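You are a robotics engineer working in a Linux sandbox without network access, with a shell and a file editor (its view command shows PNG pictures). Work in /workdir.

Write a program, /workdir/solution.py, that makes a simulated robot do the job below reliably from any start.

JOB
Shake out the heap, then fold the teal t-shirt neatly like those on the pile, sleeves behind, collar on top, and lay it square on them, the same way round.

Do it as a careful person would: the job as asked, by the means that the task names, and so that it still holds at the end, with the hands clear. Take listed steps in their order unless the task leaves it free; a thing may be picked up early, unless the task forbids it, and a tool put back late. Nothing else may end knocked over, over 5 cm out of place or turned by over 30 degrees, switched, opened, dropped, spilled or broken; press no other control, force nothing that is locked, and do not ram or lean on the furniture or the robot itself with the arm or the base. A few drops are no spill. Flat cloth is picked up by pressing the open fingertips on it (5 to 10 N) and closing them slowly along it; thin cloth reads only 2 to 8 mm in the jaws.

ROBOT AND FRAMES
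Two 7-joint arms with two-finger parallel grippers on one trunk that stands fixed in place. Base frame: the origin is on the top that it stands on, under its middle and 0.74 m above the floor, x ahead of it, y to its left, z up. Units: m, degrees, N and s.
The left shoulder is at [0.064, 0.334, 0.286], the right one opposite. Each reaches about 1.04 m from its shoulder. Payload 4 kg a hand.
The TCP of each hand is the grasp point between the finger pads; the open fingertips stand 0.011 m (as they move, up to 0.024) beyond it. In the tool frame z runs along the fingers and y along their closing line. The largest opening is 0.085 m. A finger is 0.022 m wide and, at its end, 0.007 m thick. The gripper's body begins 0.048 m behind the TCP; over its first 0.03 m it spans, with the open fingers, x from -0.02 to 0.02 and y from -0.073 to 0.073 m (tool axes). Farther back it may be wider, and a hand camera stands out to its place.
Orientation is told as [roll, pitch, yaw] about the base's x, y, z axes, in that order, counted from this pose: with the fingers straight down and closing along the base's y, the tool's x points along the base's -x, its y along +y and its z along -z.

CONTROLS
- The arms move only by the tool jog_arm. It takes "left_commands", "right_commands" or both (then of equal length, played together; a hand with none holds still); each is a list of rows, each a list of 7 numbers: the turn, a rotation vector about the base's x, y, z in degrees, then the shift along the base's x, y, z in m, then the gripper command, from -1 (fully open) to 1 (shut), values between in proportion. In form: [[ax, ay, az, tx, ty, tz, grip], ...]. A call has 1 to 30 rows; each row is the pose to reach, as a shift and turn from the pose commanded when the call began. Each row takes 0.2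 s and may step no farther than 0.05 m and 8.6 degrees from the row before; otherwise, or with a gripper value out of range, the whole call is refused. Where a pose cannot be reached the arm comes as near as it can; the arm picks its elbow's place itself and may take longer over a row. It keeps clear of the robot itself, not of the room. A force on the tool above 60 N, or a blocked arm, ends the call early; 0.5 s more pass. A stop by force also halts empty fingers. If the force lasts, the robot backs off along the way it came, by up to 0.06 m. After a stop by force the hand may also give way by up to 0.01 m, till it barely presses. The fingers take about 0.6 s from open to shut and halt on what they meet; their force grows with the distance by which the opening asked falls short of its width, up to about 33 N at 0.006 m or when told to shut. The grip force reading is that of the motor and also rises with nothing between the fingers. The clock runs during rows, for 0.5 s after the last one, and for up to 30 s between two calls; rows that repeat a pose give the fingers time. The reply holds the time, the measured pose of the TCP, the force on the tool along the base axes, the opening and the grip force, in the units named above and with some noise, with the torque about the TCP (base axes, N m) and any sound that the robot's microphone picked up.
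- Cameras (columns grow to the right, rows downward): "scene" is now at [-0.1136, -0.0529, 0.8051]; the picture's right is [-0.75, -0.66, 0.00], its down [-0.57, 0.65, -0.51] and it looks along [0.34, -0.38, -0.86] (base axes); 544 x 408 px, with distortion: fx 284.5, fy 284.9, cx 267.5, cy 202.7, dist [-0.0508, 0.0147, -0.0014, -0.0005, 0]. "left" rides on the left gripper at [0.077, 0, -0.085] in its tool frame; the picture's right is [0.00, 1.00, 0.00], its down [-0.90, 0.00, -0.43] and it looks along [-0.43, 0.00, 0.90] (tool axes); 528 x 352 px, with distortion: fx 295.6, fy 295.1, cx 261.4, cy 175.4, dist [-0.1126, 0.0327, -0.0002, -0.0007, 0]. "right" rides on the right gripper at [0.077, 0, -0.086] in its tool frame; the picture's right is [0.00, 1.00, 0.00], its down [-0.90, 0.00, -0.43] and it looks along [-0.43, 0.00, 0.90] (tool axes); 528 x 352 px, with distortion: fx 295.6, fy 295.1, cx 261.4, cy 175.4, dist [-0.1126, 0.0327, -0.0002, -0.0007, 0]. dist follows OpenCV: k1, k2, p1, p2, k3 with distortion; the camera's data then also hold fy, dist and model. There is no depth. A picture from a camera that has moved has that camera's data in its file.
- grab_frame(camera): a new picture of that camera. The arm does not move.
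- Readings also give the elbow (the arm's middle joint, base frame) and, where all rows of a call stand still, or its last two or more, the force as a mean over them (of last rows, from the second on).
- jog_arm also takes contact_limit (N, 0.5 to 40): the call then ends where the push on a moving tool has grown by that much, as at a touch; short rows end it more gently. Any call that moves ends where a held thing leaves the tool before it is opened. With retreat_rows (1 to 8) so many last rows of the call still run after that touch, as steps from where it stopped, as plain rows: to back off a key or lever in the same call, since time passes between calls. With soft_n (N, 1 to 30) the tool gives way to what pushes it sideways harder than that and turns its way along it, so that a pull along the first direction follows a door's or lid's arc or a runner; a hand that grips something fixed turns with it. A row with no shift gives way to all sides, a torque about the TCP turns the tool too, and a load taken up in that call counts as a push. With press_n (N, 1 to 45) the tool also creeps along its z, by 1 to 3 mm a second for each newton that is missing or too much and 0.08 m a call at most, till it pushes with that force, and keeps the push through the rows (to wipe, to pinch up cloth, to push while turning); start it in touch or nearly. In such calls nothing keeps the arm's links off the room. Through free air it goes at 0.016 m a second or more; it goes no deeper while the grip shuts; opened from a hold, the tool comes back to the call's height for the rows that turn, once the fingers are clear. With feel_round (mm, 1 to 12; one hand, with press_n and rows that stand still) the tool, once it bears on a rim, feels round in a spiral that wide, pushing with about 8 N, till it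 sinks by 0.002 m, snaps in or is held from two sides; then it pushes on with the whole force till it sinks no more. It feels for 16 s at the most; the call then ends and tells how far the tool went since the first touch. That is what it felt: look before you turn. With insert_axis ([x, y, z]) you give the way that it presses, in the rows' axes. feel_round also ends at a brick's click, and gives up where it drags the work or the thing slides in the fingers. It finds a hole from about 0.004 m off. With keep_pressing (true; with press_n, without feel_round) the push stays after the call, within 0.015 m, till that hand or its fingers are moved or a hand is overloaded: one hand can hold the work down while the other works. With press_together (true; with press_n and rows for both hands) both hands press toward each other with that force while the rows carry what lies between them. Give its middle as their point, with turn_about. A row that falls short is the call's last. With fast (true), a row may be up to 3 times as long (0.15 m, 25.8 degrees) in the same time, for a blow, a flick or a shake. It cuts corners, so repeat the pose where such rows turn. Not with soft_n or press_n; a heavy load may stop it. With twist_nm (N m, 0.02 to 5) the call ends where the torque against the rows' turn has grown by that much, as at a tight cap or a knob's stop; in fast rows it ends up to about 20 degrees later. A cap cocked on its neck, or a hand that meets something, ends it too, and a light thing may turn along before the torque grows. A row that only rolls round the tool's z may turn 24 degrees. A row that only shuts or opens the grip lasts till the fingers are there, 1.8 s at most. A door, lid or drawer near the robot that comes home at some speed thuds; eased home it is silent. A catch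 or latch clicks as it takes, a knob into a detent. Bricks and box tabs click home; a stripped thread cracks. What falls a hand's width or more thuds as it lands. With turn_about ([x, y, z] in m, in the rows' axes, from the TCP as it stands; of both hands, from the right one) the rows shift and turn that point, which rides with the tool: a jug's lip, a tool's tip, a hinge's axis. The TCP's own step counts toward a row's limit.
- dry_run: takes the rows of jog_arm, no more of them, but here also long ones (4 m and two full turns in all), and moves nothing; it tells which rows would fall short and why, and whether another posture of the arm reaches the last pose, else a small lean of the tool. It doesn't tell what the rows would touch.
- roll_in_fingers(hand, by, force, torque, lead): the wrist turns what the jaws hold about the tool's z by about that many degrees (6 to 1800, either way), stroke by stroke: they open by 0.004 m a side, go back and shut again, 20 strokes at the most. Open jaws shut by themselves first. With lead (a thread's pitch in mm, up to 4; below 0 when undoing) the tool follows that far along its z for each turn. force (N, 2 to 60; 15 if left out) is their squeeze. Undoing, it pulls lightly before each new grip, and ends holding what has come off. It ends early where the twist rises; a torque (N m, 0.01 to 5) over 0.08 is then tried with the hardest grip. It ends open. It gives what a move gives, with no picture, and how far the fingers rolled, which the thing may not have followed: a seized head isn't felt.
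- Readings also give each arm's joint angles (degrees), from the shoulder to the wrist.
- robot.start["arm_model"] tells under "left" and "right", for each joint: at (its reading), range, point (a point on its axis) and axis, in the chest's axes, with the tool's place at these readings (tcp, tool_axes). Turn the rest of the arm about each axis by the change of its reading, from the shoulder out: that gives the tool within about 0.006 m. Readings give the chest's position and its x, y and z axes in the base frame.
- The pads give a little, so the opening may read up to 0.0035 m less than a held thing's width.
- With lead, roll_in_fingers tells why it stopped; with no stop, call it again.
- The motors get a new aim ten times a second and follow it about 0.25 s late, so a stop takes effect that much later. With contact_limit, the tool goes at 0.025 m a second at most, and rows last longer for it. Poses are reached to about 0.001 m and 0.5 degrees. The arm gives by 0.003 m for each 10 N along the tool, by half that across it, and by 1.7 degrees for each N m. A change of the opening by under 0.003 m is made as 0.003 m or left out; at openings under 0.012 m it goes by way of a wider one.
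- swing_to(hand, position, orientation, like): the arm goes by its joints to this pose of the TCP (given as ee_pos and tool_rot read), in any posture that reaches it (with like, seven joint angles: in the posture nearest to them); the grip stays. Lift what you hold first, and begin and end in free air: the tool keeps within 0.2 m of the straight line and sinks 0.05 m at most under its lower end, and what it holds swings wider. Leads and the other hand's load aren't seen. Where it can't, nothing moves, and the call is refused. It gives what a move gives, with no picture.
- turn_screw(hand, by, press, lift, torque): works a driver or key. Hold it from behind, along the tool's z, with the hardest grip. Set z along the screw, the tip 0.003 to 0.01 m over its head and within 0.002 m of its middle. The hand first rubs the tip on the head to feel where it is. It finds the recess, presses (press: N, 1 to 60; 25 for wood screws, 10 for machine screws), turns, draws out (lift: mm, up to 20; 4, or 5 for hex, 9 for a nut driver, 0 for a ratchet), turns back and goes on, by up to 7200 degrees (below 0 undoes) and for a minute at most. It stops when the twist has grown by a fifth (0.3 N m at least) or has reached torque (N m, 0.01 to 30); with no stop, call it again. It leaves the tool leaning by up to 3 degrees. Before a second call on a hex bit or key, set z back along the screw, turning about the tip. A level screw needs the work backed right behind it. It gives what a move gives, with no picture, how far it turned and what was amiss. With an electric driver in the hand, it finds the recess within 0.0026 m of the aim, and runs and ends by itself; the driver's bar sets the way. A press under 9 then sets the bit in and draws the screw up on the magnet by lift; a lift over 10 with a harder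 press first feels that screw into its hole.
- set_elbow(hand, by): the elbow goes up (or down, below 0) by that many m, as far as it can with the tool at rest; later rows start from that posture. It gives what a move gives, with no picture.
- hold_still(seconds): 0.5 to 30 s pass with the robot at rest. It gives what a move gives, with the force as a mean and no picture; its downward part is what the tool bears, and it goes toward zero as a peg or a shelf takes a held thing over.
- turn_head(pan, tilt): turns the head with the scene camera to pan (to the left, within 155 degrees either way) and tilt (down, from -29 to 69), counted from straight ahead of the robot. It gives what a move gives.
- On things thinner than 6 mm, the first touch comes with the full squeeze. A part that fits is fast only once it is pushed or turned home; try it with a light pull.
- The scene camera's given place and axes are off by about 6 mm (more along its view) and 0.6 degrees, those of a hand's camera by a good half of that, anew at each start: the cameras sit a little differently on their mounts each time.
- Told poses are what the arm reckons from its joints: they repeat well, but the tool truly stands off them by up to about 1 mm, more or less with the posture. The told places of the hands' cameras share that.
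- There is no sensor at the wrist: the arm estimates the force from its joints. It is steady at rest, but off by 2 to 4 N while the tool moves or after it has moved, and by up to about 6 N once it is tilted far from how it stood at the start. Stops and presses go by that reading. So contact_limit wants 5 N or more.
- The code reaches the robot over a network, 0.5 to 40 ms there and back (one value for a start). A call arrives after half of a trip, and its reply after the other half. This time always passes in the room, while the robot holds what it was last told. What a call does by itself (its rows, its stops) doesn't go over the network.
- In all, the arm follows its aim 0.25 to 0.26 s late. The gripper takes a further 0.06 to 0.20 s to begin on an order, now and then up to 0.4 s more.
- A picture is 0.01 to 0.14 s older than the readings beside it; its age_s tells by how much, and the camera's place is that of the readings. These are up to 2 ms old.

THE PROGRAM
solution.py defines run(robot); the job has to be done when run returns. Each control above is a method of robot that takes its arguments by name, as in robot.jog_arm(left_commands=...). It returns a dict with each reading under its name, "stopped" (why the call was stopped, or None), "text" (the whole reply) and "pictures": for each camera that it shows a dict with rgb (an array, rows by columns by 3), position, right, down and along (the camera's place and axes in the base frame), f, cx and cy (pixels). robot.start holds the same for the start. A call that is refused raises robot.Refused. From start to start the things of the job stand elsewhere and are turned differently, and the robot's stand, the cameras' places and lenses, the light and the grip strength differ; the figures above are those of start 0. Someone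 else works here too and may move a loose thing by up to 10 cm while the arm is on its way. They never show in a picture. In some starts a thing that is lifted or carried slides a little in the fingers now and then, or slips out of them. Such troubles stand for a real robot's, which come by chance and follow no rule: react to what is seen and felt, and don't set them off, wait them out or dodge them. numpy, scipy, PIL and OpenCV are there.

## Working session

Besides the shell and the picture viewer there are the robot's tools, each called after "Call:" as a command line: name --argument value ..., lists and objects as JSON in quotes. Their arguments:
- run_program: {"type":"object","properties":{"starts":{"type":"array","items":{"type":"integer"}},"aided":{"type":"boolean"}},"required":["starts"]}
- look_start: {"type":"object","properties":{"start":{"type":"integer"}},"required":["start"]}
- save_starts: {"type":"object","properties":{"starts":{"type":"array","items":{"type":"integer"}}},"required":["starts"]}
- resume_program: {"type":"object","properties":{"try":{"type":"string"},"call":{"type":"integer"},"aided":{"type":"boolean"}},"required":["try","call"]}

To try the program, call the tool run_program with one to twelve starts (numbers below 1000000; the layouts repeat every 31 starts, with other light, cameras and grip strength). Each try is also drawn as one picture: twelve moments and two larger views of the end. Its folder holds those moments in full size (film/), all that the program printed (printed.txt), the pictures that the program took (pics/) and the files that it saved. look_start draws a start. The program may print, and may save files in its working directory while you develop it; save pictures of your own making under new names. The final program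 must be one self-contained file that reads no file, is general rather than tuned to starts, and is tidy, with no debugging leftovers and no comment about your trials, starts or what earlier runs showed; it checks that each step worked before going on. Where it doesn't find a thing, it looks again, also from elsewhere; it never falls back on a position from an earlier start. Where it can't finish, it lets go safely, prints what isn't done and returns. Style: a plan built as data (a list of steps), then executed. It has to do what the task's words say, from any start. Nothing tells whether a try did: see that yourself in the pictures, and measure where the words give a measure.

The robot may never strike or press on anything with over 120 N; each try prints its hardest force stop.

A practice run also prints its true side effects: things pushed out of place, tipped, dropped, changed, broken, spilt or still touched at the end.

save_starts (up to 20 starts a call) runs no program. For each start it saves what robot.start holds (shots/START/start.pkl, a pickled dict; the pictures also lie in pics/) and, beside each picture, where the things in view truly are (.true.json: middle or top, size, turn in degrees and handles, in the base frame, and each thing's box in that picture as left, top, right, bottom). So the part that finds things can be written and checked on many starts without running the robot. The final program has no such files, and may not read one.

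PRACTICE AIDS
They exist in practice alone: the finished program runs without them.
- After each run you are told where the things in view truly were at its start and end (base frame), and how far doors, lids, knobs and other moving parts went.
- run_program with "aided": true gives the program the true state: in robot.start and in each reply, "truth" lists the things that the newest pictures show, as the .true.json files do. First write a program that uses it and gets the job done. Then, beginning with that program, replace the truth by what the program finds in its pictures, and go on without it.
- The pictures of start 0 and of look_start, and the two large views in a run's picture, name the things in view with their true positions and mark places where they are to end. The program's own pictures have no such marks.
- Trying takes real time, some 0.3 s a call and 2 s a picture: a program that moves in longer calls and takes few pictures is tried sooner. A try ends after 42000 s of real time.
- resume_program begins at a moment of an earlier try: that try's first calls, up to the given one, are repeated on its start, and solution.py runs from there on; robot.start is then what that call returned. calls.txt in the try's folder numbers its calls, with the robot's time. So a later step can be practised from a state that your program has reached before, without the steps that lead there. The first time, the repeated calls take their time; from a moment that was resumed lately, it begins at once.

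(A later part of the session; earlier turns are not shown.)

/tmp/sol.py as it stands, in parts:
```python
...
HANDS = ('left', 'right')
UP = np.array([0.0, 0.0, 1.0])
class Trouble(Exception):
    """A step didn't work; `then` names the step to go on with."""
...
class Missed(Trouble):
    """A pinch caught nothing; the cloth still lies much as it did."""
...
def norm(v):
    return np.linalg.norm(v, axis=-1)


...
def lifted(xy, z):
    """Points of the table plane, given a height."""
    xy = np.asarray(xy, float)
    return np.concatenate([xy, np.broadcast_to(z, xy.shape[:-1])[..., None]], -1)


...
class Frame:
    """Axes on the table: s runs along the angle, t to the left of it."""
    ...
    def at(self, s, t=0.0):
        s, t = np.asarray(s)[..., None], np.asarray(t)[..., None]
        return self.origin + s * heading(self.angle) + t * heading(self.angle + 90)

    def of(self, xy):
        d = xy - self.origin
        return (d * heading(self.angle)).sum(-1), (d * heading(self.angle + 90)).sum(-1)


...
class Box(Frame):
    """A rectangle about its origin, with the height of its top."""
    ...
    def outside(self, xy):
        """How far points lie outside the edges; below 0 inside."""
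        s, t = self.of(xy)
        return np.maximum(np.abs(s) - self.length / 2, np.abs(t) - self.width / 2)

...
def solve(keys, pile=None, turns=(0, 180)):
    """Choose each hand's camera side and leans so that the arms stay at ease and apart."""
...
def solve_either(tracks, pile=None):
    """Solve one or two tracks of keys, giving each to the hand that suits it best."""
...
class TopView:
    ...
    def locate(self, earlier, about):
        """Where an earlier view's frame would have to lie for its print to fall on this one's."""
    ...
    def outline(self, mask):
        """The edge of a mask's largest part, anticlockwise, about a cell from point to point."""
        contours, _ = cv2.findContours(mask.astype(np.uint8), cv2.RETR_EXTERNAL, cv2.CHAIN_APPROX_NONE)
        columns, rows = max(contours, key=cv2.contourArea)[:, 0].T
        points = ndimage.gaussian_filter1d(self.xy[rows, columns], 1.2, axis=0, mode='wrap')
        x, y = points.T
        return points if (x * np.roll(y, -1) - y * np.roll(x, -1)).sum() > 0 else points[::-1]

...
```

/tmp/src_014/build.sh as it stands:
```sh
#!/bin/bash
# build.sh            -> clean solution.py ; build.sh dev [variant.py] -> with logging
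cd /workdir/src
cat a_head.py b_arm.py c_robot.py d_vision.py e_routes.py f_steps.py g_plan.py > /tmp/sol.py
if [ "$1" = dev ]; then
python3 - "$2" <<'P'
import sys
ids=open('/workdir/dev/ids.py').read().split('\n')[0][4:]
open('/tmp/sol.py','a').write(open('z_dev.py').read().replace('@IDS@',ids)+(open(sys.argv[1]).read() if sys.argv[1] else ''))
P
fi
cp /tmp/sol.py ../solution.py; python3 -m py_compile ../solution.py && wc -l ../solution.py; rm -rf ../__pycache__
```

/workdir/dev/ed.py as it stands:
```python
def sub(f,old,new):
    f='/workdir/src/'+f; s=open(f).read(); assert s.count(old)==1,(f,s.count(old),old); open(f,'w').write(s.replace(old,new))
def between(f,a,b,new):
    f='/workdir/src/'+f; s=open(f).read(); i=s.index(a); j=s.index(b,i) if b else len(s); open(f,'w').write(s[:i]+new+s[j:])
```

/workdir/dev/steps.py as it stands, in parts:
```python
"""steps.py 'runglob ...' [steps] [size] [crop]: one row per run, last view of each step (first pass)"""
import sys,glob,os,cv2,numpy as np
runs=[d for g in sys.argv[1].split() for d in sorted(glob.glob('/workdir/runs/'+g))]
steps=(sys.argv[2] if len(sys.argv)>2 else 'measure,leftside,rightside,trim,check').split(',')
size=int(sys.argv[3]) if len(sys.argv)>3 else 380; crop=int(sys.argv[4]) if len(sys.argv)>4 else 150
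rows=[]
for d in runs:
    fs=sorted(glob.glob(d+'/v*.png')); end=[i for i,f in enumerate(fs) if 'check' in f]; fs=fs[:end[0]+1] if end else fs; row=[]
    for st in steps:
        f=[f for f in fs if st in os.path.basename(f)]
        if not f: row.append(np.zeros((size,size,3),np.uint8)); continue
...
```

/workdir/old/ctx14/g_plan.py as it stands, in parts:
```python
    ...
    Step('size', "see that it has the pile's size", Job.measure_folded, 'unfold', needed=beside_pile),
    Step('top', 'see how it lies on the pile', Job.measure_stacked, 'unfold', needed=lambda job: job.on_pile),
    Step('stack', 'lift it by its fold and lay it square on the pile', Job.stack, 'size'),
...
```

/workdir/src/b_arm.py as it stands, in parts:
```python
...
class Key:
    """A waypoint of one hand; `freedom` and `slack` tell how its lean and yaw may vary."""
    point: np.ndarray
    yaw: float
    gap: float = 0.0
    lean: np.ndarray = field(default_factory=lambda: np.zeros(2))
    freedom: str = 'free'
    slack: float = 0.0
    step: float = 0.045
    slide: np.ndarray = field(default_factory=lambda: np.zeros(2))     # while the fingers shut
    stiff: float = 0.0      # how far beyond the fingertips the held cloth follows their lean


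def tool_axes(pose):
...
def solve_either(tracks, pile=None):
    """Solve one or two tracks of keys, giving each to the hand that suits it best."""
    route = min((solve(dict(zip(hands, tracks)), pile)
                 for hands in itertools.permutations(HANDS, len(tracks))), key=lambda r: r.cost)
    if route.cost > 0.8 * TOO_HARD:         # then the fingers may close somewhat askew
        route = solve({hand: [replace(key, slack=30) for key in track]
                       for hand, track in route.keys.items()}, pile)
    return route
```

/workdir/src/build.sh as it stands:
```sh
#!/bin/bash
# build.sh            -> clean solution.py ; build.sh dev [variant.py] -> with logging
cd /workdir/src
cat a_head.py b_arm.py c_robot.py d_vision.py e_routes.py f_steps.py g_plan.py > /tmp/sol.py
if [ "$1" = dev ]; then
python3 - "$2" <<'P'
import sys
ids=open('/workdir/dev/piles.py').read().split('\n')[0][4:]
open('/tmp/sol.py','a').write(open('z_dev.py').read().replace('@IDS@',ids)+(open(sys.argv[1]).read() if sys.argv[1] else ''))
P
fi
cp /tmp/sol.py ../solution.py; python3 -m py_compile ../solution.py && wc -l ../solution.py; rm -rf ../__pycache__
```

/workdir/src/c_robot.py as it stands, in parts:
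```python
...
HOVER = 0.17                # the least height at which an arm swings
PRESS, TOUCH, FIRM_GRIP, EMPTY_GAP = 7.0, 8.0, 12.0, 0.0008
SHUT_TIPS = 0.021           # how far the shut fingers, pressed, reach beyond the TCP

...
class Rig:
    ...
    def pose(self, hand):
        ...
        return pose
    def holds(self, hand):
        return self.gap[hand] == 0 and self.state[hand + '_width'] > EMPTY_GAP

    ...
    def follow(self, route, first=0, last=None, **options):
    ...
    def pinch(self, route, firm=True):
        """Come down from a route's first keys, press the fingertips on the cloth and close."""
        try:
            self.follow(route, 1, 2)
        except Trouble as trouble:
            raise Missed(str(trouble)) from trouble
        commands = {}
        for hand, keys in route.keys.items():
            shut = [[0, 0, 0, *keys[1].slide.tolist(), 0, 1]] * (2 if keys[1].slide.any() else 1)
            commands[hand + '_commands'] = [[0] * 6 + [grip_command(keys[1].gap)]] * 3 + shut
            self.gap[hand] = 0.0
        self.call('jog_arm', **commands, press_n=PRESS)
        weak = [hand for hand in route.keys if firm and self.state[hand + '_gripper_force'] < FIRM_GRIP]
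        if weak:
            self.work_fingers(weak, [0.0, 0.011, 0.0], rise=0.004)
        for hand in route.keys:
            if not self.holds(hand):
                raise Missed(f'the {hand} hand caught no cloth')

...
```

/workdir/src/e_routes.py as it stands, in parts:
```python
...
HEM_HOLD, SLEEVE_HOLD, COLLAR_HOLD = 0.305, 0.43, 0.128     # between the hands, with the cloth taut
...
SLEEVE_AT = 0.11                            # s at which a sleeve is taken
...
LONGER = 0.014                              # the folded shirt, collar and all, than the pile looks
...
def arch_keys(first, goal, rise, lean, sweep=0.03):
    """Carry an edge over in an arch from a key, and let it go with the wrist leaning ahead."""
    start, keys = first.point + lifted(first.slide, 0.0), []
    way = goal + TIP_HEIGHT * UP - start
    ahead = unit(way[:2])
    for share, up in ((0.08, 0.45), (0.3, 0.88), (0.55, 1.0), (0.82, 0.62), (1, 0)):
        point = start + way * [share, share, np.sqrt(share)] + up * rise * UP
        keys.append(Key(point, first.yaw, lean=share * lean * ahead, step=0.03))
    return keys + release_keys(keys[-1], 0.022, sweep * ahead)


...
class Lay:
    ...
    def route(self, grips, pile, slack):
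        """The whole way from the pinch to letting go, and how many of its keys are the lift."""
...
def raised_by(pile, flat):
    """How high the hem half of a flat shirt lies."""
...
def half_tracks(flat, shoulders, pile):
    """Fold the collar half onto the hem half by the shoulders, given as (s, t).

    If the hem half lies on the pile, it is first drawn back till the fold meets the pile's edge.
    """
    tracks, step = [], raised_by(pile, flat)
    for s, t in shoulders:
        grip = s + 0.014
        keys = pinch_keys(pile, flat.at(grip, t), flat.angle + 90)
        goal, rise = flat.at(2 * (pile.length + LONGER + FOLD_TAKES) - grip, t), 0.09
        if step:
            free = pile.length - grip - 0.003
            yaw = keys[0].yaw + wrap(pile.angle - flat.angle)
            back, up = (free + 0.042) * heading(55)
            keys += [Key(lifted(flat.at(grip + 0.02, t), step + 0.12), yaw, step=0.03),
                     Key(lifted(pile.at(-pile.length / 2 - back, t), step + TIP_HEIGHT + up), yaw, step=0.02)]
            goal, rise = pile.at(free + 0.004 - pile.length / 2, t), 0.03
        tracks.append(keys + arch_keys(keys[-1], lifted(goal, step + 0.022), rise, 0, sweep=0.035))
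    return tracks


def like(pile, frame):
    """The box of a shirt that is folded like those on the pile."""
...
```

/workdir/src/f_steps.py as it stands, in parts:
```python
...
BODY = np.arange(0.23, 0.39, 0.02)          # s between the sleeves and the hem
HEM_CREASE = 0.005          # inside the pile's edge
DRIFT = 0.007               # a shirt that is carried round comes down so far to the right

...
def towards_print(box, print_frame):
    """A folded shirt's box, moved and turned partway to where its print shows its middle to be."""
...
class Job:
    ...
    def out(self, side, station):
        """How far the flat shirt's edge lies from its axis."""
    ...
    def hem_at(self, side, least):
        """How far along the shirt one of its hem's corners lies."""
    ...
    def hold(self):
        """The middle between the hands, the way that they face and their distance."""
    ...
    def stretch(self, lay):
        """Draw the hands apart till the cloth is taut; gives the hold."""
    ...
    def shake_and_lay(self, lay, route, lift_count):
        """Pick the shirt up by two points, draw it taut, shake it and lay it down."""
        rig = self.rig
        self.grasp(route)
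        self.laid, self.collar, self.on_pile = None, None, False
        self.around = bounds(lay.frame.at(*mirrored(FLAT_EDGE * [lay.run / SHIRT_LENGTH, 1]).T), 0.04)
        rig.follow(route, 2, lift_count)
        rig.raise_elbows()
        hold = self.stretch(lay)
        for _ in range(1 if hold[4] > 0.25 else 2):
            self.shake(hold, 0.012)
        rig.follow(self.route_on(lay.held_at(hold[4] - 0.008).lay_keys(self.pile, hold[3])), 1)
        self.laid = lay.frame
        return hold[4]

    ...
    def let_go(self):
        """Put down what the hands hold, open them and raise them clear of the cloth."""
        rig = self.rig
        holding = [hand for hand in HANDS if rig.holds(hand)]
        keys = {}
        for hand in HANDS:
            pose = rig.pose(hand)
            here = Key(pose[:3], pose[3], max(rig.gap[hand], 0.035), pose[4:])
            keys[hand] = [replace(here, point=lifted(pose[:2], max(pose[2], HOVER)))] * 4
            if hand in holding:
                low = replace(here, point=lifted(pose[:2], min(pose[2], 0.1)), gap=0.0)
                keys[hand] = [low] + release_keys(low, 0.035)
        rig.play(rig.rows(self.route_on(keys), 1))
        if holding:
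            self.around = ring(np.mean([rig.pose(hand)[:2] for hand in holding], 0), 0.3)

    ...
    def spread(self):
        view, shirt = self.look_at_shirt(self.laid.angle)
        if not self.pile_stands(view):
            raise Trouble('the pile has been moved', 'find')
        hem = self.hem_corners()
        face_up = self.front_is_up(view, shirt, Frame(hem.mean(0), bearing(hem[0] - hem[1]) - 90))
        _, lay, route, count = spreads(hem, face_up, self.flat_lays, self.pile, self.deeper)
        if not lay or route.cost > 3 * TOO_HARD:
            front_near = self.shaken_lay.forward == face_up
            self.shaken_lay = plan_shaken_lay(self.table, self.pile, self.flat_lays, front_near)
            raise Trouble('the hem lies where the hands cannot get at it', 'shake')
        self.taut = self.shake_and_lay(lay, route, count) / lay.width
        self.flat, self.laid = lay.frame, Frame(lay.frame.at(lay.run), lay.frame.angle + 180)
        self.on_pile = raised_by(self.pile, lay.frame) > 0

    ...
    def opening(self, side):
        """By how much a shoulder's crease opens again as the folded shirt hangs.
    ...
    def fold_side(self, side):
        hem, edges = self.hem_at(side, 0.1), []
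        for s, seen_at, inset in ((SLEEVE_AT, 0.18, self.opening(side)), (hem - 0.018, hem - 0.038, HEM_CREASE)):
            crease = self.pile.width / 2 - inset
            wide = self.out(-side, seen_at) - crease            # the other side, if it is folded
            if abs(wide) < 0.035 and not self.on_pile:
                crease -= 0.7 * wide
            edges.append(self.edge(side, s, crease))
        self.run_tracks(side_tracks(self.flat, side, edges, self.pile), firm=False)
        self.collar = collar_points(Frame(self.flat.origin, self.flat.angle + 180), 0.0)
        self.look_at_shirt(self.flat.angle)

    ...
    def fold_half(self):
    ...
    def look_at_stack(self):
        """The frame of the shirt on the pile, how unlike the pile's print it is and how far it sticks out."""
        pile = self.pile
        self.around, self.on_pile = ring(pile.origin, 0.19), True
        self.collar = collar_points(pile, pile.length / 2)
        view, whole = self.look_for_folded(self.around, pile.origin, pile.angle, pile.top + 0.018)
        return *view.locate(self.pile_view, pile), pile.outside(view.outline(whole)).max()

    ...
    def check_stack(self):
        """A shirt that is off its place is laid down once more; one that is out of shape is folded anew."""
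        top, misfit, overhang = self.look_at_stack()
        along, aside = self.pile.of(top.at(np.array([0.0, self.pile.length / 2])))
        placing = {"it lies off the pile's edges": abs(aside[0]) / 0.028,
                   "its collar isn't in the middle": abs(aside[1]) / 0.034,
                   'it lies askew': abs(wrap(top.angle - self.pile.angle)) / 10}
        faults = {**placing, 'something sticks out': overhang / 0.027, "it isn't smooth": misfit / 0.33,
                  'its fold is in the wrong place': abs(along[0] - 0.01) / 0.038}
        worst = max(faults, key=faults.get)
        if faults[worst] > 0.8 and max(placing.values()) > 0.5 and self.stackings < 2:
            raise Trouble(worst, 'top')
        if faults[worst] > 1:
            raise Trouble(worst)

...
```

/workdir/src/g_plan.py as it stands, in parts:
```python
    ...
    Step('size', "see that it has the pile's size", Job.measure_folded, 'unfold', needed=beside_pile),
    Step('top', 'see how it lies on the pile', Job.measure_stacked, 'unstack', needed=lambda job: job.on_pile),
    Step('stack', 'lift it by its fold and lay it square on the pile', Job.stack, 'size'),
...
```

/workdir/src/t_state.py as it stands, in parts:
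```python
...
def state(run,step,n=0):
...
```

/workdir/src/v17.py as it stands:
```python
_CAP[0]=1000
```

```bash
cd /workdir; for r in 424 429; do sed -n '/STEP measure/,/STEP half/p' runs/030_start$r/log.txt | grep -vE "swing_to|elbow|look |shift " | cut -c1-200; done; python3 dev/steps.py '030_start424 030_start429 030_start405' measure,leftside,rightside,trim 340 130
```

```text
 188.6  1280 STEP measure after call 64
 197.8  1289    outline s 0.0 0.421 0.03:-118/120 0.06:-162/170 0.12:-197/214 0.18:-125/204 0.24:-121/154 0.30:-128/155 0.36:-140/159 0.40:-143/158
 197.8  1289 STEP left side after call 68
 197.8  1289    route 0.5 l at [0.386, 0.117] yaw -34 lean 0/29 r at [0.59, -0.094] yaw -34 lean 0/35
 215.2  1367    pinched l w0.0053 g4 z0.027 F[0.1, -0.7, 9.5] r w0.0043 g6 z0.026 F[-0.1, -3.4, 9.4]
 229.7  1544    outline s 0.006 0.407 0.03:-114/80 0.06:-164/82 0.12:-196/86 0.18:-124/nan 0.24:-120/nan 0.30:-128/nan 0.36:-140/nan 0.40:-142/120
 229.7  1544 STEP right side after call 81
 229.7  1544    route 1.9 l at [0.173, -0.205] yaw -34 lean 6/35 r at [0.433, -0.308] yaw -34 lean 0/35
 246.0  1628    pinched l w0.0024 g31 z0.027 F[0.2, -2.0, 8.1] r w0.0036 g30 z0.026 F[-1.3, -4.7, 11.1]
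 261.6  1773    outline s 0.012 0.408 0.03:-76/79 0.06:-77/81 0.12:nan/nan 0.18:nan/nan 0.24:nan/nan 0.30:nan/nan 0.36:nan/108 0.40:-89/119
 261.6  1773 STEP trim after call 94
 261.6  1773    route 0.0 r at [0.582, -0.099] yaw -34 lean 0/35
 272.5  1847    pinched l w0.0223 g0 z0.271 F[-0.6, -2.2, 0.0] r w0.0029 g31 z0.028 F[1.1, -1.5, 7.9]
 283.8  1979    outline s 0.012 0.418 0.03:-76/78 0.06:-77/82 0.12:-71/89 0.18:nan/nan 0.24:nan/nan 0.30:nan/nan 0.36:nan/nan 0.40:-87/92
 283.8  1979 STEP half after call 103
 193.9  1440 STEP measure after call 66
 203.0  1448    outline s 0.0 0.417 0.03:-103/99 0.06:-141/129 0.12:-204/197 0.18:-156/171 0.24:-134/140 0.30:-136/137 0.36:-145/153 0.40:-142/157
 203.0  1448 STEP left side after call 70
 203.0  1449    route 0.6 l at [0.345, 0.127] yaw -37 lean 0/35 r at [0.553, -0.068] yaw -37 lean 0/35
 220.8  1526    pinched l w0.0022 g45 z0.026 F[0.2, 2.6, 8.1] r w0.0022 g44 z0.027 F[2.6, 2.5, 5.7]
 232.4  1642    outline s 0.002 0.413 0.03:-102/84 0.06:-140/94 0.12:-206/90 0.18:-158/nan 0.24:-134/nan 0.30:-136/nan 0.36:-145/nan 0.40:-144/88
 232.4  1642 STEP right side after call 83
 232.4  1642    route 0.3 l at [0.114, -0.174] yaw -37 lean 6/35 r at [0.372, -0.299] yaw -37 lean 0/35
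 244.3  1718    pinched l w0.0019 g44 z0.027 F[0.4, -0.9, 7.3] r w0.0022 g44 z0.026 F[1.9, -2.1, 9.2]
 258.5  1848    outline s 0.006 0.425 0.03:-79/83 0.06:-78/93 0.12:-78/91 0.18:nan/nan 0.24:nan/nan 0.30:nan/nan 0.36:nan/nan 0.40:-92/90
 258.5  1848 STEP trim after call 96
 258.5  1848    outline s 0.006 0.425 0.03:-79/83 0.06:-78/93 0.12:-78/91 0.18:nan/nan 0.24:nan/nan 0.30:nan/nan 0.36:nan/nan 0.40:-92/90
 258.5  1848 STEP half after call 96
```

View /workdir/pics/v.png

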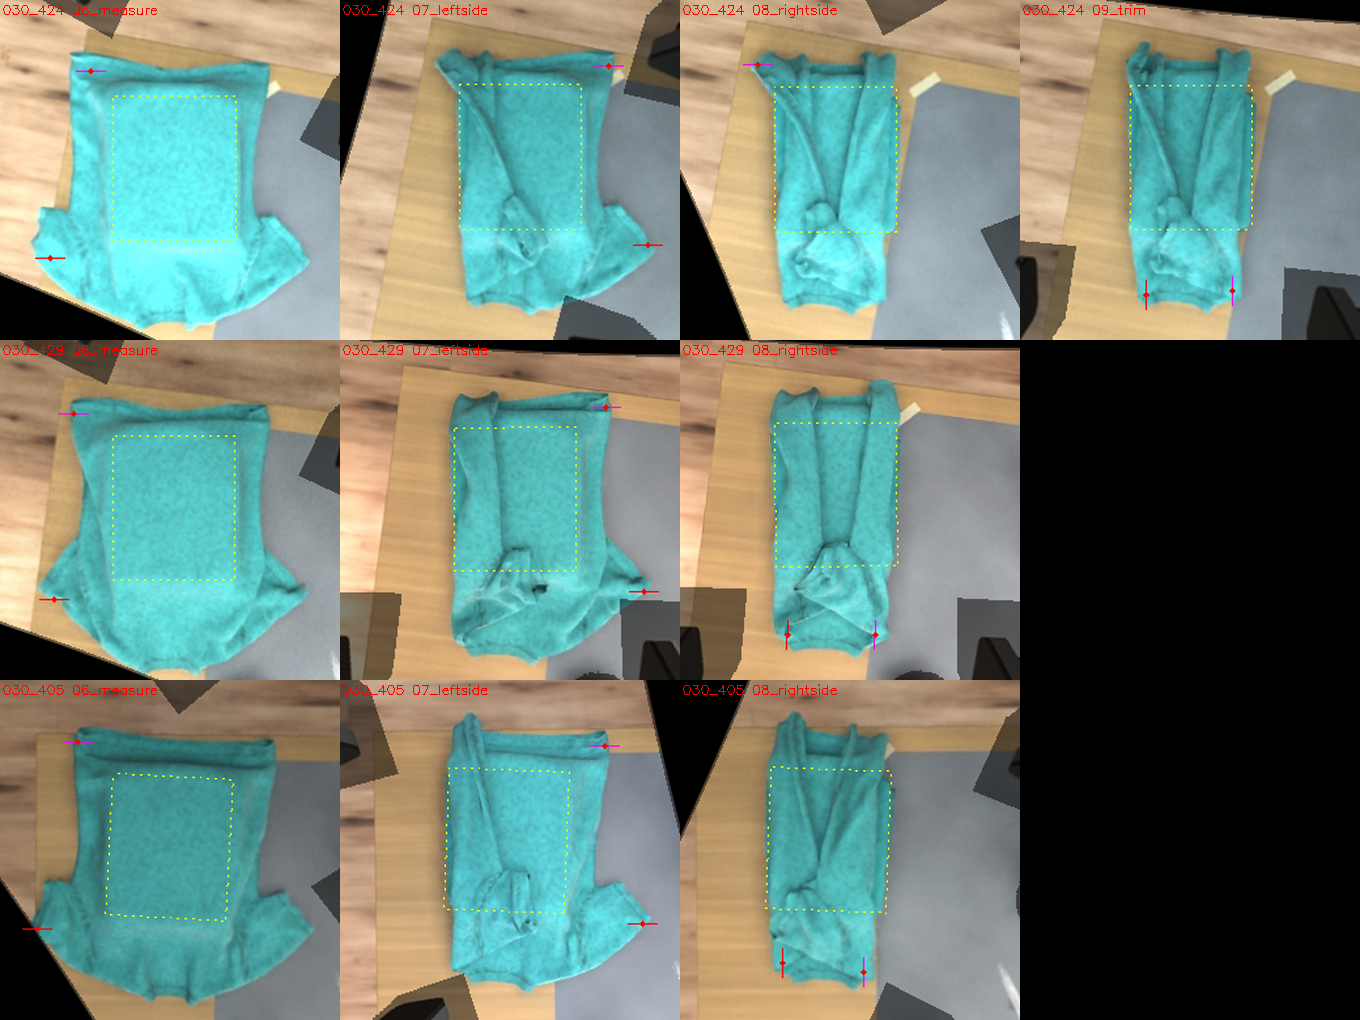

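```bash
cd /workdir; mkdir -p old/ctx16; cp src/*.py old/ctx16/; cd src; PYTHONPATH=.:../dev:$PYTHONPATH python3 - <<'E'
from ed import *
# hem crease on the pile
sub('f_steps.py',"HEM_CREASE = 0.005          # inside the pile's edge\n","HEM_CREASE = 0.005, 0.016   # inside the pile's edge, for a hem that lies on the table and on the pile\n")
sub('f_steps.py',"""        hem, edges = self.hem_at(side, 0.1), []
        for s, seen_at, inset in ((SLEEVE_AT, 0.18, self.opening(side)), (hem - 0.018, hem - 0.038, HEM_CREASE)):
""","""        hem, edges = self.hem_at(side, 0.1), []
        for s, seen_at, inset in ((SLEEVE_AT, 0.18, self.opening(side)),
                                  (hem - 0.018, hem - 0.038, HEM_CREASE[self.on_pile])):
""")
sub('f_steps.py',"self.on_pile = raised_by(self.pile, lay.frame) > 0","self.on_pile = bool(raised_by(self.pile, lay.frame))")
# mirrored slack
sub('b_arm.py',"""    stiff: float = 0.0      # how far beyond the fingertips the held cloth follows their lean
""","""    stiff: float = 0.0      # how far beyond the fingertips the held cloth follows their lean
    sense: float = 1.0      # -1 once that cloth is turned over, which mirrors a pinch that is askew
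""")
sub('b_arm.py',"replace(key, slack=30)","replace(key, slack=30 * key.sense)")
sub('e_routes.py',"""        tracks.append(keys + arch_keys(keys[-1], lifted(goal, step + 0.022), rise, 0, sweep=0.035))
""","""        arch = arch_keys(keys[-1], lifted(goal, step + 0.022), rise, 0, sweep=0.035)
        if step:
            arch = [replace(key, sense=max(0.4 - 0.4 * i, -1)) for i, key in enumerate(arch)]
        tracks.append(keys + arch)
""")
# gentle descent, thick catch
sub('c_robot.py',"""PRESS, TOUCH, FIRM_GRIP, EMPTY_GAP = 7.0, 8.0, 12.0, 0.0008
""","""PRESS, TOUCH, BUMP, FIRM_GRIP = 7.0, 8.0, 16.0, 12.0
EMPTY_GAP, CLOTH_GAP = 0.0008, 0.02     # between these, shut fingers hold cloth
""")
sub('c_robot.py',"""self.gap[hand] == 0 and self.state[hand + '_width'] > EMPTY_GAP""","""self.gap[hand] == 0 and EMPTY_GAP < self.state[hand + '_width'] < CLOTH_GAP""")
sub('c_robot.py',"""        try:
            self.follow(route, 1, 2)
        except Trouble as trouble:
            raise Missed(str(trouble)) from trouble
""","""        above = {hand: poses + np.r_[0.04 * UP, 0, 0, 0] for hand, poses in route.poses.items()}
        try:
            self.follow(replace(route, poses=above), 1, 2)
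            self.follow(route, 1, 2, contact_limit=BUMP)
        except Trouble as trouble:
            raise Missed(str(trouble)) from trouble
""")
sub('f_steps.py',"""here = Key(pose[:3], pose[3], max(rig.gap[hand], 0.035), pose[4:])
            keys[hand] = [replace(here, point=lifted(pose[:2], max(pose[2], HOVER)))] * 4
""","""here = Key(pose[:3], pose[3], rig.state[hand + '_width'] + 0.03 * (rig.gap[hand] == 0), pose[4:])
            keys[hand] = [here] * 3 + [replace(here, point=lifted(pose[:2], max(pose[2], HOVER)))]
""")
# no stretch by the collar
sub('f_steps.py',"hold = self.stretch(lay)\n","hold = self.stretch(lay) if lay.width > COLLAR_HOLD else self.hold()\n")
sub('g_plan.py',"Job.measure_stacked, 'unstack'","Job.measure_stacked, 'unfold'")
E
grep -n "look_at_stack" *.py | head
```

```text
f_steps.py:486:    def look_at_stack(self):
f_steps.py:495:        top, _, overhang = self.look_at_stack()
f_steps.py:507:        top, misfit, overhang = self.look_at_stack()
```

```bash
cd /workdir/src; PYTHONPATH=.:../dev:$PYTHONPATH python3 - <<'E'
from ed import *
sub('f_steps.py','''how unlike the pile's print it is and how far it sticks out."""''','''how unlike the pile's print it is, and the edge round both."""''')
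sub('f_steps.py',"return *view.locate(self.pile_view, pile), pile.outside(view.outline(whole)).max()","return *view.locate(self.pile_view, pile), view.outline(whole)")
sub('f_steps.py',"""        top, _, overhang = self.look_at_stack()
        if overhang > 0.06:
            raise Trouble('it hangs over the pile', 'find')
        self.folded = towards_print(like(self.pile, Frame(self.pile.at(LONGER / 2), self.pile.angle)), top)
""","""        pile, (top, _, outline) = self.pile, self.look_at_stack()
        if pile.outside(outline).max() > 0.06:
            raise Trouble('it hangs over the pile', 'find')
        s, end = pile.of(outline)[0], pile.length / 2
        fold, collar = np.clip(s.min(), -end - 0.008, -end), max(s.max() - 0.01, end + LONGER)
        self.folded = towards_print(Box(pile.at((fold + collar) / 2), pile.angle, collar - fold, pile.width), top)
""")
sub('f_steps.py',"top, misfit, overhang = self.look_at_stack()","top, misfit, outline = self.look_at_stack()")
sub('f_steps.py',"""'something sticks out': overhang / 0.027, "it isn't smooth": misfit / 0.33,
                  'its fold""","""'something sticks out': self.pile.outside(outline).max() / 0.027,
                  "it isn't smooth": misfit / 0.33, 'its fold""")
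E
cat t_lib.py | head -20; ./build.sh dev v17.py; cat > /tmp/t1.py <<'E'
from t_state import *
for r in ('030_start406','029_start375','028_start344','027_start313','030_start414'):
    j=state(r,'half'); got=[]
    j.run_tracks=lambda tr,firm=True: got.append(tr)
    j.fold_half(); tr=got[0]
    for name,f in (('mirror',lambda k:k),('same',lambda k:replace(k,sense=1.0)),('zero',lambda k:replace(k,sense=max(k.sense,0)))):
        ro=solve_either([[f(k) for k in t] for t in tr],j.pile)
        print(r,name,round(ro.cost,1),{h:(np.round((p[[1,3,6,8],3]-j.pile.angle)%180-90).tolist(),np.round(norm(p[[1,3,6,8],4:])).tolist()) for h,p in ro.poses.items()})
    print('  noslack',[round(solve(dict(zip(h,tr)),j.pile).cost,1) for h in itertools.permutations(HANDS)])
E
PYTHONPATH=.:../dev:$PYTHONPATH python3 /tmp/t1.py
```

```text
import sys,time,pickle,glob,json; sys.path.insert(0,'/workdir/dev')
from common import truth,loadpic,load
exec(''.join(open('/workdir/src/'+f).read() for f in ('a_head.py','b_arm.py','c_robot.py','d_vision.py','e_routes.py','f_steps.py','g_plan.py')))
def pic(path):
    return Picture(loadpic(path),BODY_BALLS[:,:3],BODY_BALLS[:,3],'scene' not in path)
def true_pile(s):
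    p=[t for t in truth(s%31) if 'folded' in t['name'] and t['centre'][2]>0.02][0]
    return Box(np.array(p['centre'][:2]),p['yaw']+90,0.229,0.189,0.042)
def draw(v,*masks):
    im=v.rgb[...,::-1].astype(np.uint8).copy()
    for m,c in zip(masks,[(0,0,255),(255,0,0),(0,255,255),(255,0,255),(255,255,255)]):
        im[m&~v.morph(m,cv2.MORPH_ERODE,0.001)]=c
    return np.ascontiguousarray(im[::-1,::-1])
from mont import mont
2031 ../solution.py
030_start406 mirror 16.7 {'left': ([-14.0, -15.0, 6.0, 15.0], [30.0, 35.0, 35.0, 35.0]), 'right': ([-14.0, -15.0, 6.0, 15.0], [6.0, 11.0, 11.0, 11.0])}
030_start406 same 18.9 {'left': ([-14.0, -15.0, -15.0, -15.0], [30.0, 22.0, 22.0, 22.0]), 'right': ([-14.0, -15.0, -15.0, -15.0], [6.0, 11.0, 11.0, 22.0])}
030_start406 zero 15.7 {'left': ([-14.0, -15.0, 0.0, 0.0], [30.0, 35.0, 35.0, 35.0]), 'right': ([-14.0, -15.0, 0.0, 0.0], [6.0, 11.0, 11.0, 11.0])}
  noslack [np.float64(74.0), np.float64(245.0)]
029_start375 mirror 14.5 {'left': ([-14.0, -15.0, 6.0, 15.0], [24.0, 35.0, 35.0, 35.0]), 'right': ([-14.0, -15.0, 6.0, 15.0], [0.0, 11.0, 11.0, 11.0])}
029_start375 same 15.8 {'left': ([-14.0, -15.0, -15.0, -15.0], [24.0, 22.0, 22.0, 22.0]), 'right': ([-14.0, -15.0, -15.0, -15.0], [0.0, 11.0, 11.0, 11.0])}
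029_start375 zero 13.6 {'left': ([-14.0, -15.0, 0.0, 0.0], [24.0, 35.0, 35.0, 35.0]), 'right': ([-14.0, -15.0, 0.0, 0.0], [0.0, 11.0, 11.0, 11.0])}
  noslack [np.float64(44.8), np.float64(215.9)]
028_start344 mirror 18.0 {'left': ([-11.0, -15.0, 6.0, 15.0], [30.0, 35.0, 35.0, 35.0]), 'right': ([-26.0, -30.0, 12.0, 30.0], [6.0, 11.0, 11.0, 11.0])}
028_start344 same 18.3 {'left': ([-11.0, -15.0, -15.0, -15.0], [30.0, 22.0, 22.0, 22.0]), 'right': ([-26.0, -30.0, -30.0, -30.0], [6.0, 11.0, 11.0, 11.0])}
028_start344 zero 15.7 {'left': ([-11.0, -15.0, 0.0, 0.0], [30.0, 35.0, 35.0, 35.0]), 'right': ([-26.0, -30.0, 0.0, 0.0], [6.0, 11.0, 11.0, 11.0])}
  noslack [np.float64(109.0), np.float64(299.1)]
027_start313 mirror 14.9 {'left': ([-14.0, -15.0, 6.0, 15.0], [30.0, 35.0, 35.0, 35.0]), 'right': ([-14.0, -15.0, 6.0, 15.0], [6.0, 0.0, 0.0, 0.0])}
027_start313 same 15.6 {'left': ([-14.0, -15.0, -15.0, -15.0], [30.0, 35.0, 35.0, 35.0]), 'right': ([-14.0, -15.0, -15.0, -15.0], [6.0, 0.0, 0.0, 0.0])}
027_start313 zero 13.9 {'left': ([-14.0, -15.0, 0.0, 0.0], [30.0, 35.0, 35.0, 35.0]), 'right': ([-14.0, -15.0, 0.0, 0.0], [6.0, 0.0, 0.0, 0.0])}
  noslack [np.float64(52.9), np.float64(217.0)]
030_start414 mirror 13.4 {'left': ([1.0, 0.0, 0.0, 0.0], [24.0, 35.0, 35.0, 35.0]), 'right': ([1.0, 0.0, 0.0, 0.0], [0.0, 11.0, 0.0, 11.0])}
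030_start414 same 13.4 {'left': ([1.0, 0.0, 0.0, 0.0], [24.0, 35.0, 35.0, 35.0]), 'right': ([1.0, 0.0, 0.0, 0.0], [0.0, 11.0, 0.0, 11.0])}
030_start414 zero 13.4 {'left': ([1.0, 0.0, 0.0, 0.0], [24.0, 35.0, 35.0, 35.0]), 'right': ([1.0, 0.0, 0.0, 0.0], [0.0, 11.0, 0.0, 11.0])}
  noslack [np.float64(13.4), np.float64(51.9)]
```

```bash
cd /workdir/src; cat > /tmp/t1.py <<'E'
from t_state import *
for r in ('030_start423','030_start431','029_start372','029_start377','029_start381','029_start386','029_start391','029_start401','028_start349','028_start354','027_start322'):
    j=state(r,'half'); got=[]
    j.run_tracks=lambda tr,firm=True: got.append(tr)
    j.fold_half(); tr=got[0]
    for name,f in (('mirror',lambda i,k:replace(k,sense=float(np.interp(i,(2,6),(1,-1))))),('same',lambda i,k:k)):
        ro=solve_either([[f(i,k) for i,k in enumerate(t)] for t in tr],j.pile)
        print(r,name,round(ro.cost,1),{h:(np.round((p[[1,6],3]-j.flat.angle)%180-90).tolist(),np.round(norm(p[[1,4,6,8],4:])).tolist()) for h,p in ro.poses.items()})
    print('  noslack',[round(float(solve(dict(zip(h,tr)),j.pile).cost),1) for h in itertools.permutations(HANDS)])
E
PYTHONPATH=.:../dev:$PYTHONPATH python3 /tmp/t1.py
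```

```text
030_start423 mirror 11.5 {'left': ([-30.0, 30.0], [0.0, 11.0, 11.0, 11.0]), 'right': ([15.0, -15.0], [6.0, 0.0, 0.0, 0.0])}
030_start423 same 10.4 {'left': ([-30.0, -30.0], [0.0, 0.0, 0.0, 0.0]), 'right': ([15.0, 15.0], [6.0, 11.0, 11.0, 11.0])}
  noslack [155.0, 965.7]
030_start431 mirror 13.8 {'right': ([-15.0, 15.0], [6.0, 11.0, 0.0, 0.0]), 'left': ([30.0, -30.0], [24.0, 22.0, 35.0, 35.0])}
030_start431 same 14.4 {'right': ([-15.0, -15.0], [6.0, 0.0, 11.0, 11.0]), 'left': ([30.0, 30.0], [24.0, 35.0, 35.0, 35.0])}
  noslack [255.0, 98.7]
029_start372 mirror 11.3 {'right': ([-15.0, 15.0], [0.0, 11.0, 22.0, 22.0]), 'left': ([15.0, -15.0], [12.0, 11.0, 11.0, 11.0])}
029_start372 same 12.9 {'right': ([15.0, 15.0], [0.0, 0.0, 22.0, 22.0]), 'left': ([0.0, 0.0], [18.0, 11.0, 22.0, 22.0])}
  noslack [743.0, 20.7]
029_start377 mirror 6.5 {'left': ([0.0, 0.0], [0.0, 11.0, 0.0, 0.0]), 'right': ([-0.0, -0.0], [6.0, 0.0, 22.0, 22.0])}
029_start377 same 6.5 {'left': ([0.0, 0.0], [0.0, 11.0, 0.0, 0.0]), 'right': ([-0.0, -0.0], [6.0, 0.0, 22.0, 22.0])}
  noslack [6.5, 787.0]
029_start381 mirror 12.3 {'left': ([-30.0, 30.0], [6.0, 11.0, 11.0, 11.0]), 'right': ([15.0, -15.0], [6.0, 11.0, 11.0, 11.0])}
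029_start381 same 11.4 {'left': ([-30.0, -30.0], [6.0, 0.0, 0.0, 0.0]), 'right': ([15.0, 15.0], [6.0, 11.0, 11.0, 11.0])}
  noslack [140.8, 903.4]
029_start386 mirror 7.3 {'left': ([-15.0, 15.0], [0.0, 11.0, 11.0, 11.0]), 'right': ([15.0, -15.0], [6.0, 0.0, 11.0, 11.0])}
029_start386 same 7.0 {'left': ([-15.0, -15.0], [0.0, 0.0, 0.0, 0.0]), 'right': ([0.0, 0.0], [6.0, 11.0, 11.0, 11.0])}
  noslack [41.2, 770.4]
029_start391 mirror 16.6 {'right': ([-15.0, 15.0], [0.0, 11.0, 22.0, 22.0]), 'left': ([30.0, -30.0], [24.0, 11.0, 11.0, 11.0])}
029_start391 same 18.3 {'right': ([15.0, 15.0], [0.0, 0.0, 22.0, 22.0]), 'left': ([30.0, 30.0], [24.0, 11.0, 22.0, 22.0])}
  noslack [397.5, 109.5]
029_start401 mirror 30.6 {'right': ([-30.0, 30.0], [6.0, 11.0, 0.0, 11.0]), 'left': ([30.0, -30.0], [30.0, 35.0, 35.0, 35.0])}
029_start401 same 30.4 {'right': ([-30.0, -30.0], [0.0, 0.0, 11.0, 11.0]), 'left': ([30.0, 30.0], [30.0, 35.0, 35.0, 35.0])}
  noslack [386.2, 200.5]
028_start349 mirror 10.0 {'left': ([-30.0, 30.0], [0.0, 11.0, 11.0, 11.0]), 'right': ([15.0, -15.0], [6.0, 0.0, 11.0, 11.0])}
028_start349 same 9.3 {'left': ([-30.0, -30.0], [0.0, 11.0, 0.0, 0.0]), 'right': ([15.0, 15.0], [6.0, 0.0, 11.0, 11.0])}
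  noslack [128.2, 708.0]
028_start354 mirror 8.4 {'left': ([-30.0, 30.0], [6.0, 11.0, 11.0, 11.0]), 'right': ([0.0, 0.0], [0.0, 0.0, 11.0, 11.0])}
028_start354 same 6.7 {'left': ([-30.0, -30.0], [6.0, 11.0, 0.0, 0.0]), 'right': ([0.0, 0.0], [0.0, 0.0, 11.0, 11.0])}
  noslack [101.8, 657.6]
027_start322 mirror 9.1 {'left': ([-30.0, 30.0], [0.0, 11.0, 11.0, 11.0]), 'right': ([0.0, 0.0], [6.0, 0.0, 11.0, 11.0])}
027_start322 same 8.5 {'left': ([-30.0, -30.0], [0.0, 11.0, 11.0, 11.0]), 'right': ([0.0, 0.0], [6.0, 0.0, 11.0, 11.0])}
  noslack [66.9, 717.6]
```

```bash
cd /workdir/src; PYTHONPATH=.:../dev:$PYTHONPATH python3 - <<'E'
from ed import *
sub('e_routes.py',"""        arch = arch_keys(keys[-1], lifted(goal, step + 0.022), rise, 0, sweep=0.035)
        if step:
            arch = [replace(key, sense=max(0.4 - 0.4 * i, -1)) for i, key in enumerate(arch)]
        tracks.append(keys + arch)
""","""        tracks.append(keys + arch_keys(keys[-1], lifted(goal, step + 0.022), rise, 0, sweep=0.035))
""")
sub('e_routes.py',"lean=share * lean * ahead, step=0.03))","lean=share * lean * ahead, step=0.03, sense=1 - 2 * share))")
E
./build.sh dev v17.py; export OMP_NUM_THREADS=1 OPENBLAS_NUM_THREADS=1 PYTHONPATH=.:../dev:$PYTHONPATH; (timeout 500 python3 t_mock.py 3 16 21 9 > /tmp/m1.txt 2>&1 &) ; timeout 500 python3 t_mock.py 20 8 10 22 > /tmp/m2.txt 2>&1; sleep 20; cat /tmp/m1.txt /tmp/m2.txt | cut -c1-200; for l in 3 16 21 9 20 8 10 22; do echo -n "$l: "; grep -E "route" /tmp/mock/$l/log.txt | awk '{printf "%s ",$4}'; grep -E "TROUBLE|Traceback" /tmp/mock/$l/log.txt | cut -c1-100| head -3; echo; done
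```

```text
2028 ../solution.py
3: 0.0 11.6 7.9 0.2 0.5 15.1 11.4 
16: 0.0 12.2 4.6 0.4 0.3 10.3 10.1 
21: 0.0 10.1 4.6 0.9 3.1 11.3 10.5 
9: 0.0 3.1 4.2 7.6 6.5 5.0 4.2 7.6 6.5 5.0 4.2 7.6 6.5 5.0 4.2 7.6 6.5 5.0 4.2 7.6 6.5  225.1    90 TROUBLE a move was stopped (force) -> None l w0.0420 g0 z0.050 F[0.0, 0.0, 0.0] r w0.04
 238.0    90 TROUBLE the shirt has been moved -> find l w0.0420 g0 z0.170 F[0.0, 0.0, 0.0] r w0.0850
 403.7   164 TROUBLE a move was stopped (force) -> None l w0.0420 g0 z0.050 F[0.0, 0.0, 0.0] r w0.04

20: 0.0 2.5 4.5 13.7 12.9 5.0 4.5 13.7 12.9 5.0 4.5 13.7 12.9 5.0 4.5 13.7 12.9 5.0 4.5 13.7 12.9 5.0  224.0   102 TROUBLE a move was stopped (force) -> None l w0.0420 g0 z0.048 F[0.0, 0.0, 0.0] r w0.04
 236.9   102 TROUBLE the shirt has been moved -> find l w0.0850 g0 z0.169 F[0.0, 0.0, 0.0] r w0.0420
 399.6   169 TROUBLE a move was stopped (force) -> None l w0.0420 g0 z0.048 F[0.0, 0.0, 0.0] r w0.04

8: 0.0 1.3 4.4 6.1 9.8 2.1 4.4 6.1 9.8 2.1 4.4 6.1 9.8 2.1 4.4 6.1 9.8 2.1 4.4 6.1 9.8  236.1   103 TROUBLE a move was stopped (force) -> None l w0.0420 g0 z0.050 F[0.0, 0.0, 0.0] r w0.04
 249.1   103 TROUBLE the shirt has been moved -> find l w0.0420 g0 z0.170 F[0.0, 0.0, 0.0] r w0.0850
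 424.7   179 TROUBLE a move was stopped (force) -> None l w0.0420 g0 z0.050 F[0.0, 0.0, 0.0] r w0.04

10: 0.0 1.3 6.0 12.0 7.6  229.7    80 TROUBLE a move was stopped (force) -> None l w0.0420 g0 z0.050 F[0.0, 0.0, 0.0] r w0.04
 242.9    81 TROUBLE the shirt has been moved -> find l w0.0420 g0 z0.170 F[0.0, 0.0, 0.0] r w0.0850

22: 0.0 
```

```bash
cd /workdir/src; pkill -f t_mock; grep -n "contact_limit" t_mock.py
```

```text
44:        def jog_arm(self,fast=False,press_n=None,contact_limit=None,**k):
56:                if contact_limit and len(c)==1 and self.st[list(c)[0]+'_ee_pos'][2]<0.067: h=list(c)[0]; self.st[h+'_ee_pos'][2]=0.066; stopped='force'; break
57:                if contact_limit and len(c)==2 and np.linalg.norm(np.subtract(self.st['left_ee_pos'],self.st['right_ee_pos']))>W['taut']-0.035: stopped='force'; break
61:            return self.out(0.2*n+0.5+(2 if press_n or contact_limit else 0),stopped)
```

```bash
cd /workdir/src; sed -i 's/if contact_limit and len(c)/if contact_limit and contact_limit<10 and len(c)/' t_mock.py; export OMP_NUM_THREADS=1 OPENBLAS_NUM_THREADS=1 PYTHONPATH=.:../dev:$PYTHONPATH; (timeout 500 python3 t_mock.py 9 10 > /tmp/m1.txt 2>&1 &) ; timeout 500 python3 t_mock.py 20 22 > /tmp/m2.txt 2>&1; sleep 15; cat /tmp/m1.txt /tmp/m2.txt | cut -c1-200; for l in 9 20 10 22; do echo -n "$l: "; grep -E "route" /tmp/mock/$l/log.txt | awk '{printf "%s ",$4}'; grep -E "TROUBLE|Traceback" /tmp/mock/$l/log.txt | cut -c1-100| head -3; echo; done
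```

```text
9 t 380.0 routes 0.0 3.1 4.2 7.6 3.5 11.7 13.0
10 t 387.8 routes 0.0 1.3 6.0 12.0 3.4 11.1 13.6
20 t 376.5 routes 0.0 2.5 4.5 13.7 3.8 10.5 13.2 
      MOCK strain l,r,crowd ([0.3, 6.4, 0.3], 3, 4, 'left side', 'span 0.72 bend 87 twist -58 rad 0.71 body 0.015 own 0.591 low 0.102')
22 t 379.5 routes 0.0 2.2 6.4 6.5 4.1 13.8 13.7
9: 0.0 3.1 4.2 7.6 3.5 11.7 13.0 
20: 0.0 2.5 4.5 13.7 3.8 10.5 13.2 
10: 0.0 1.3 6.0 12.0 3.4 11.1 13.6 
22: 0.0 2.2 6.4 6.5 4.1 13.8 13.7 
```

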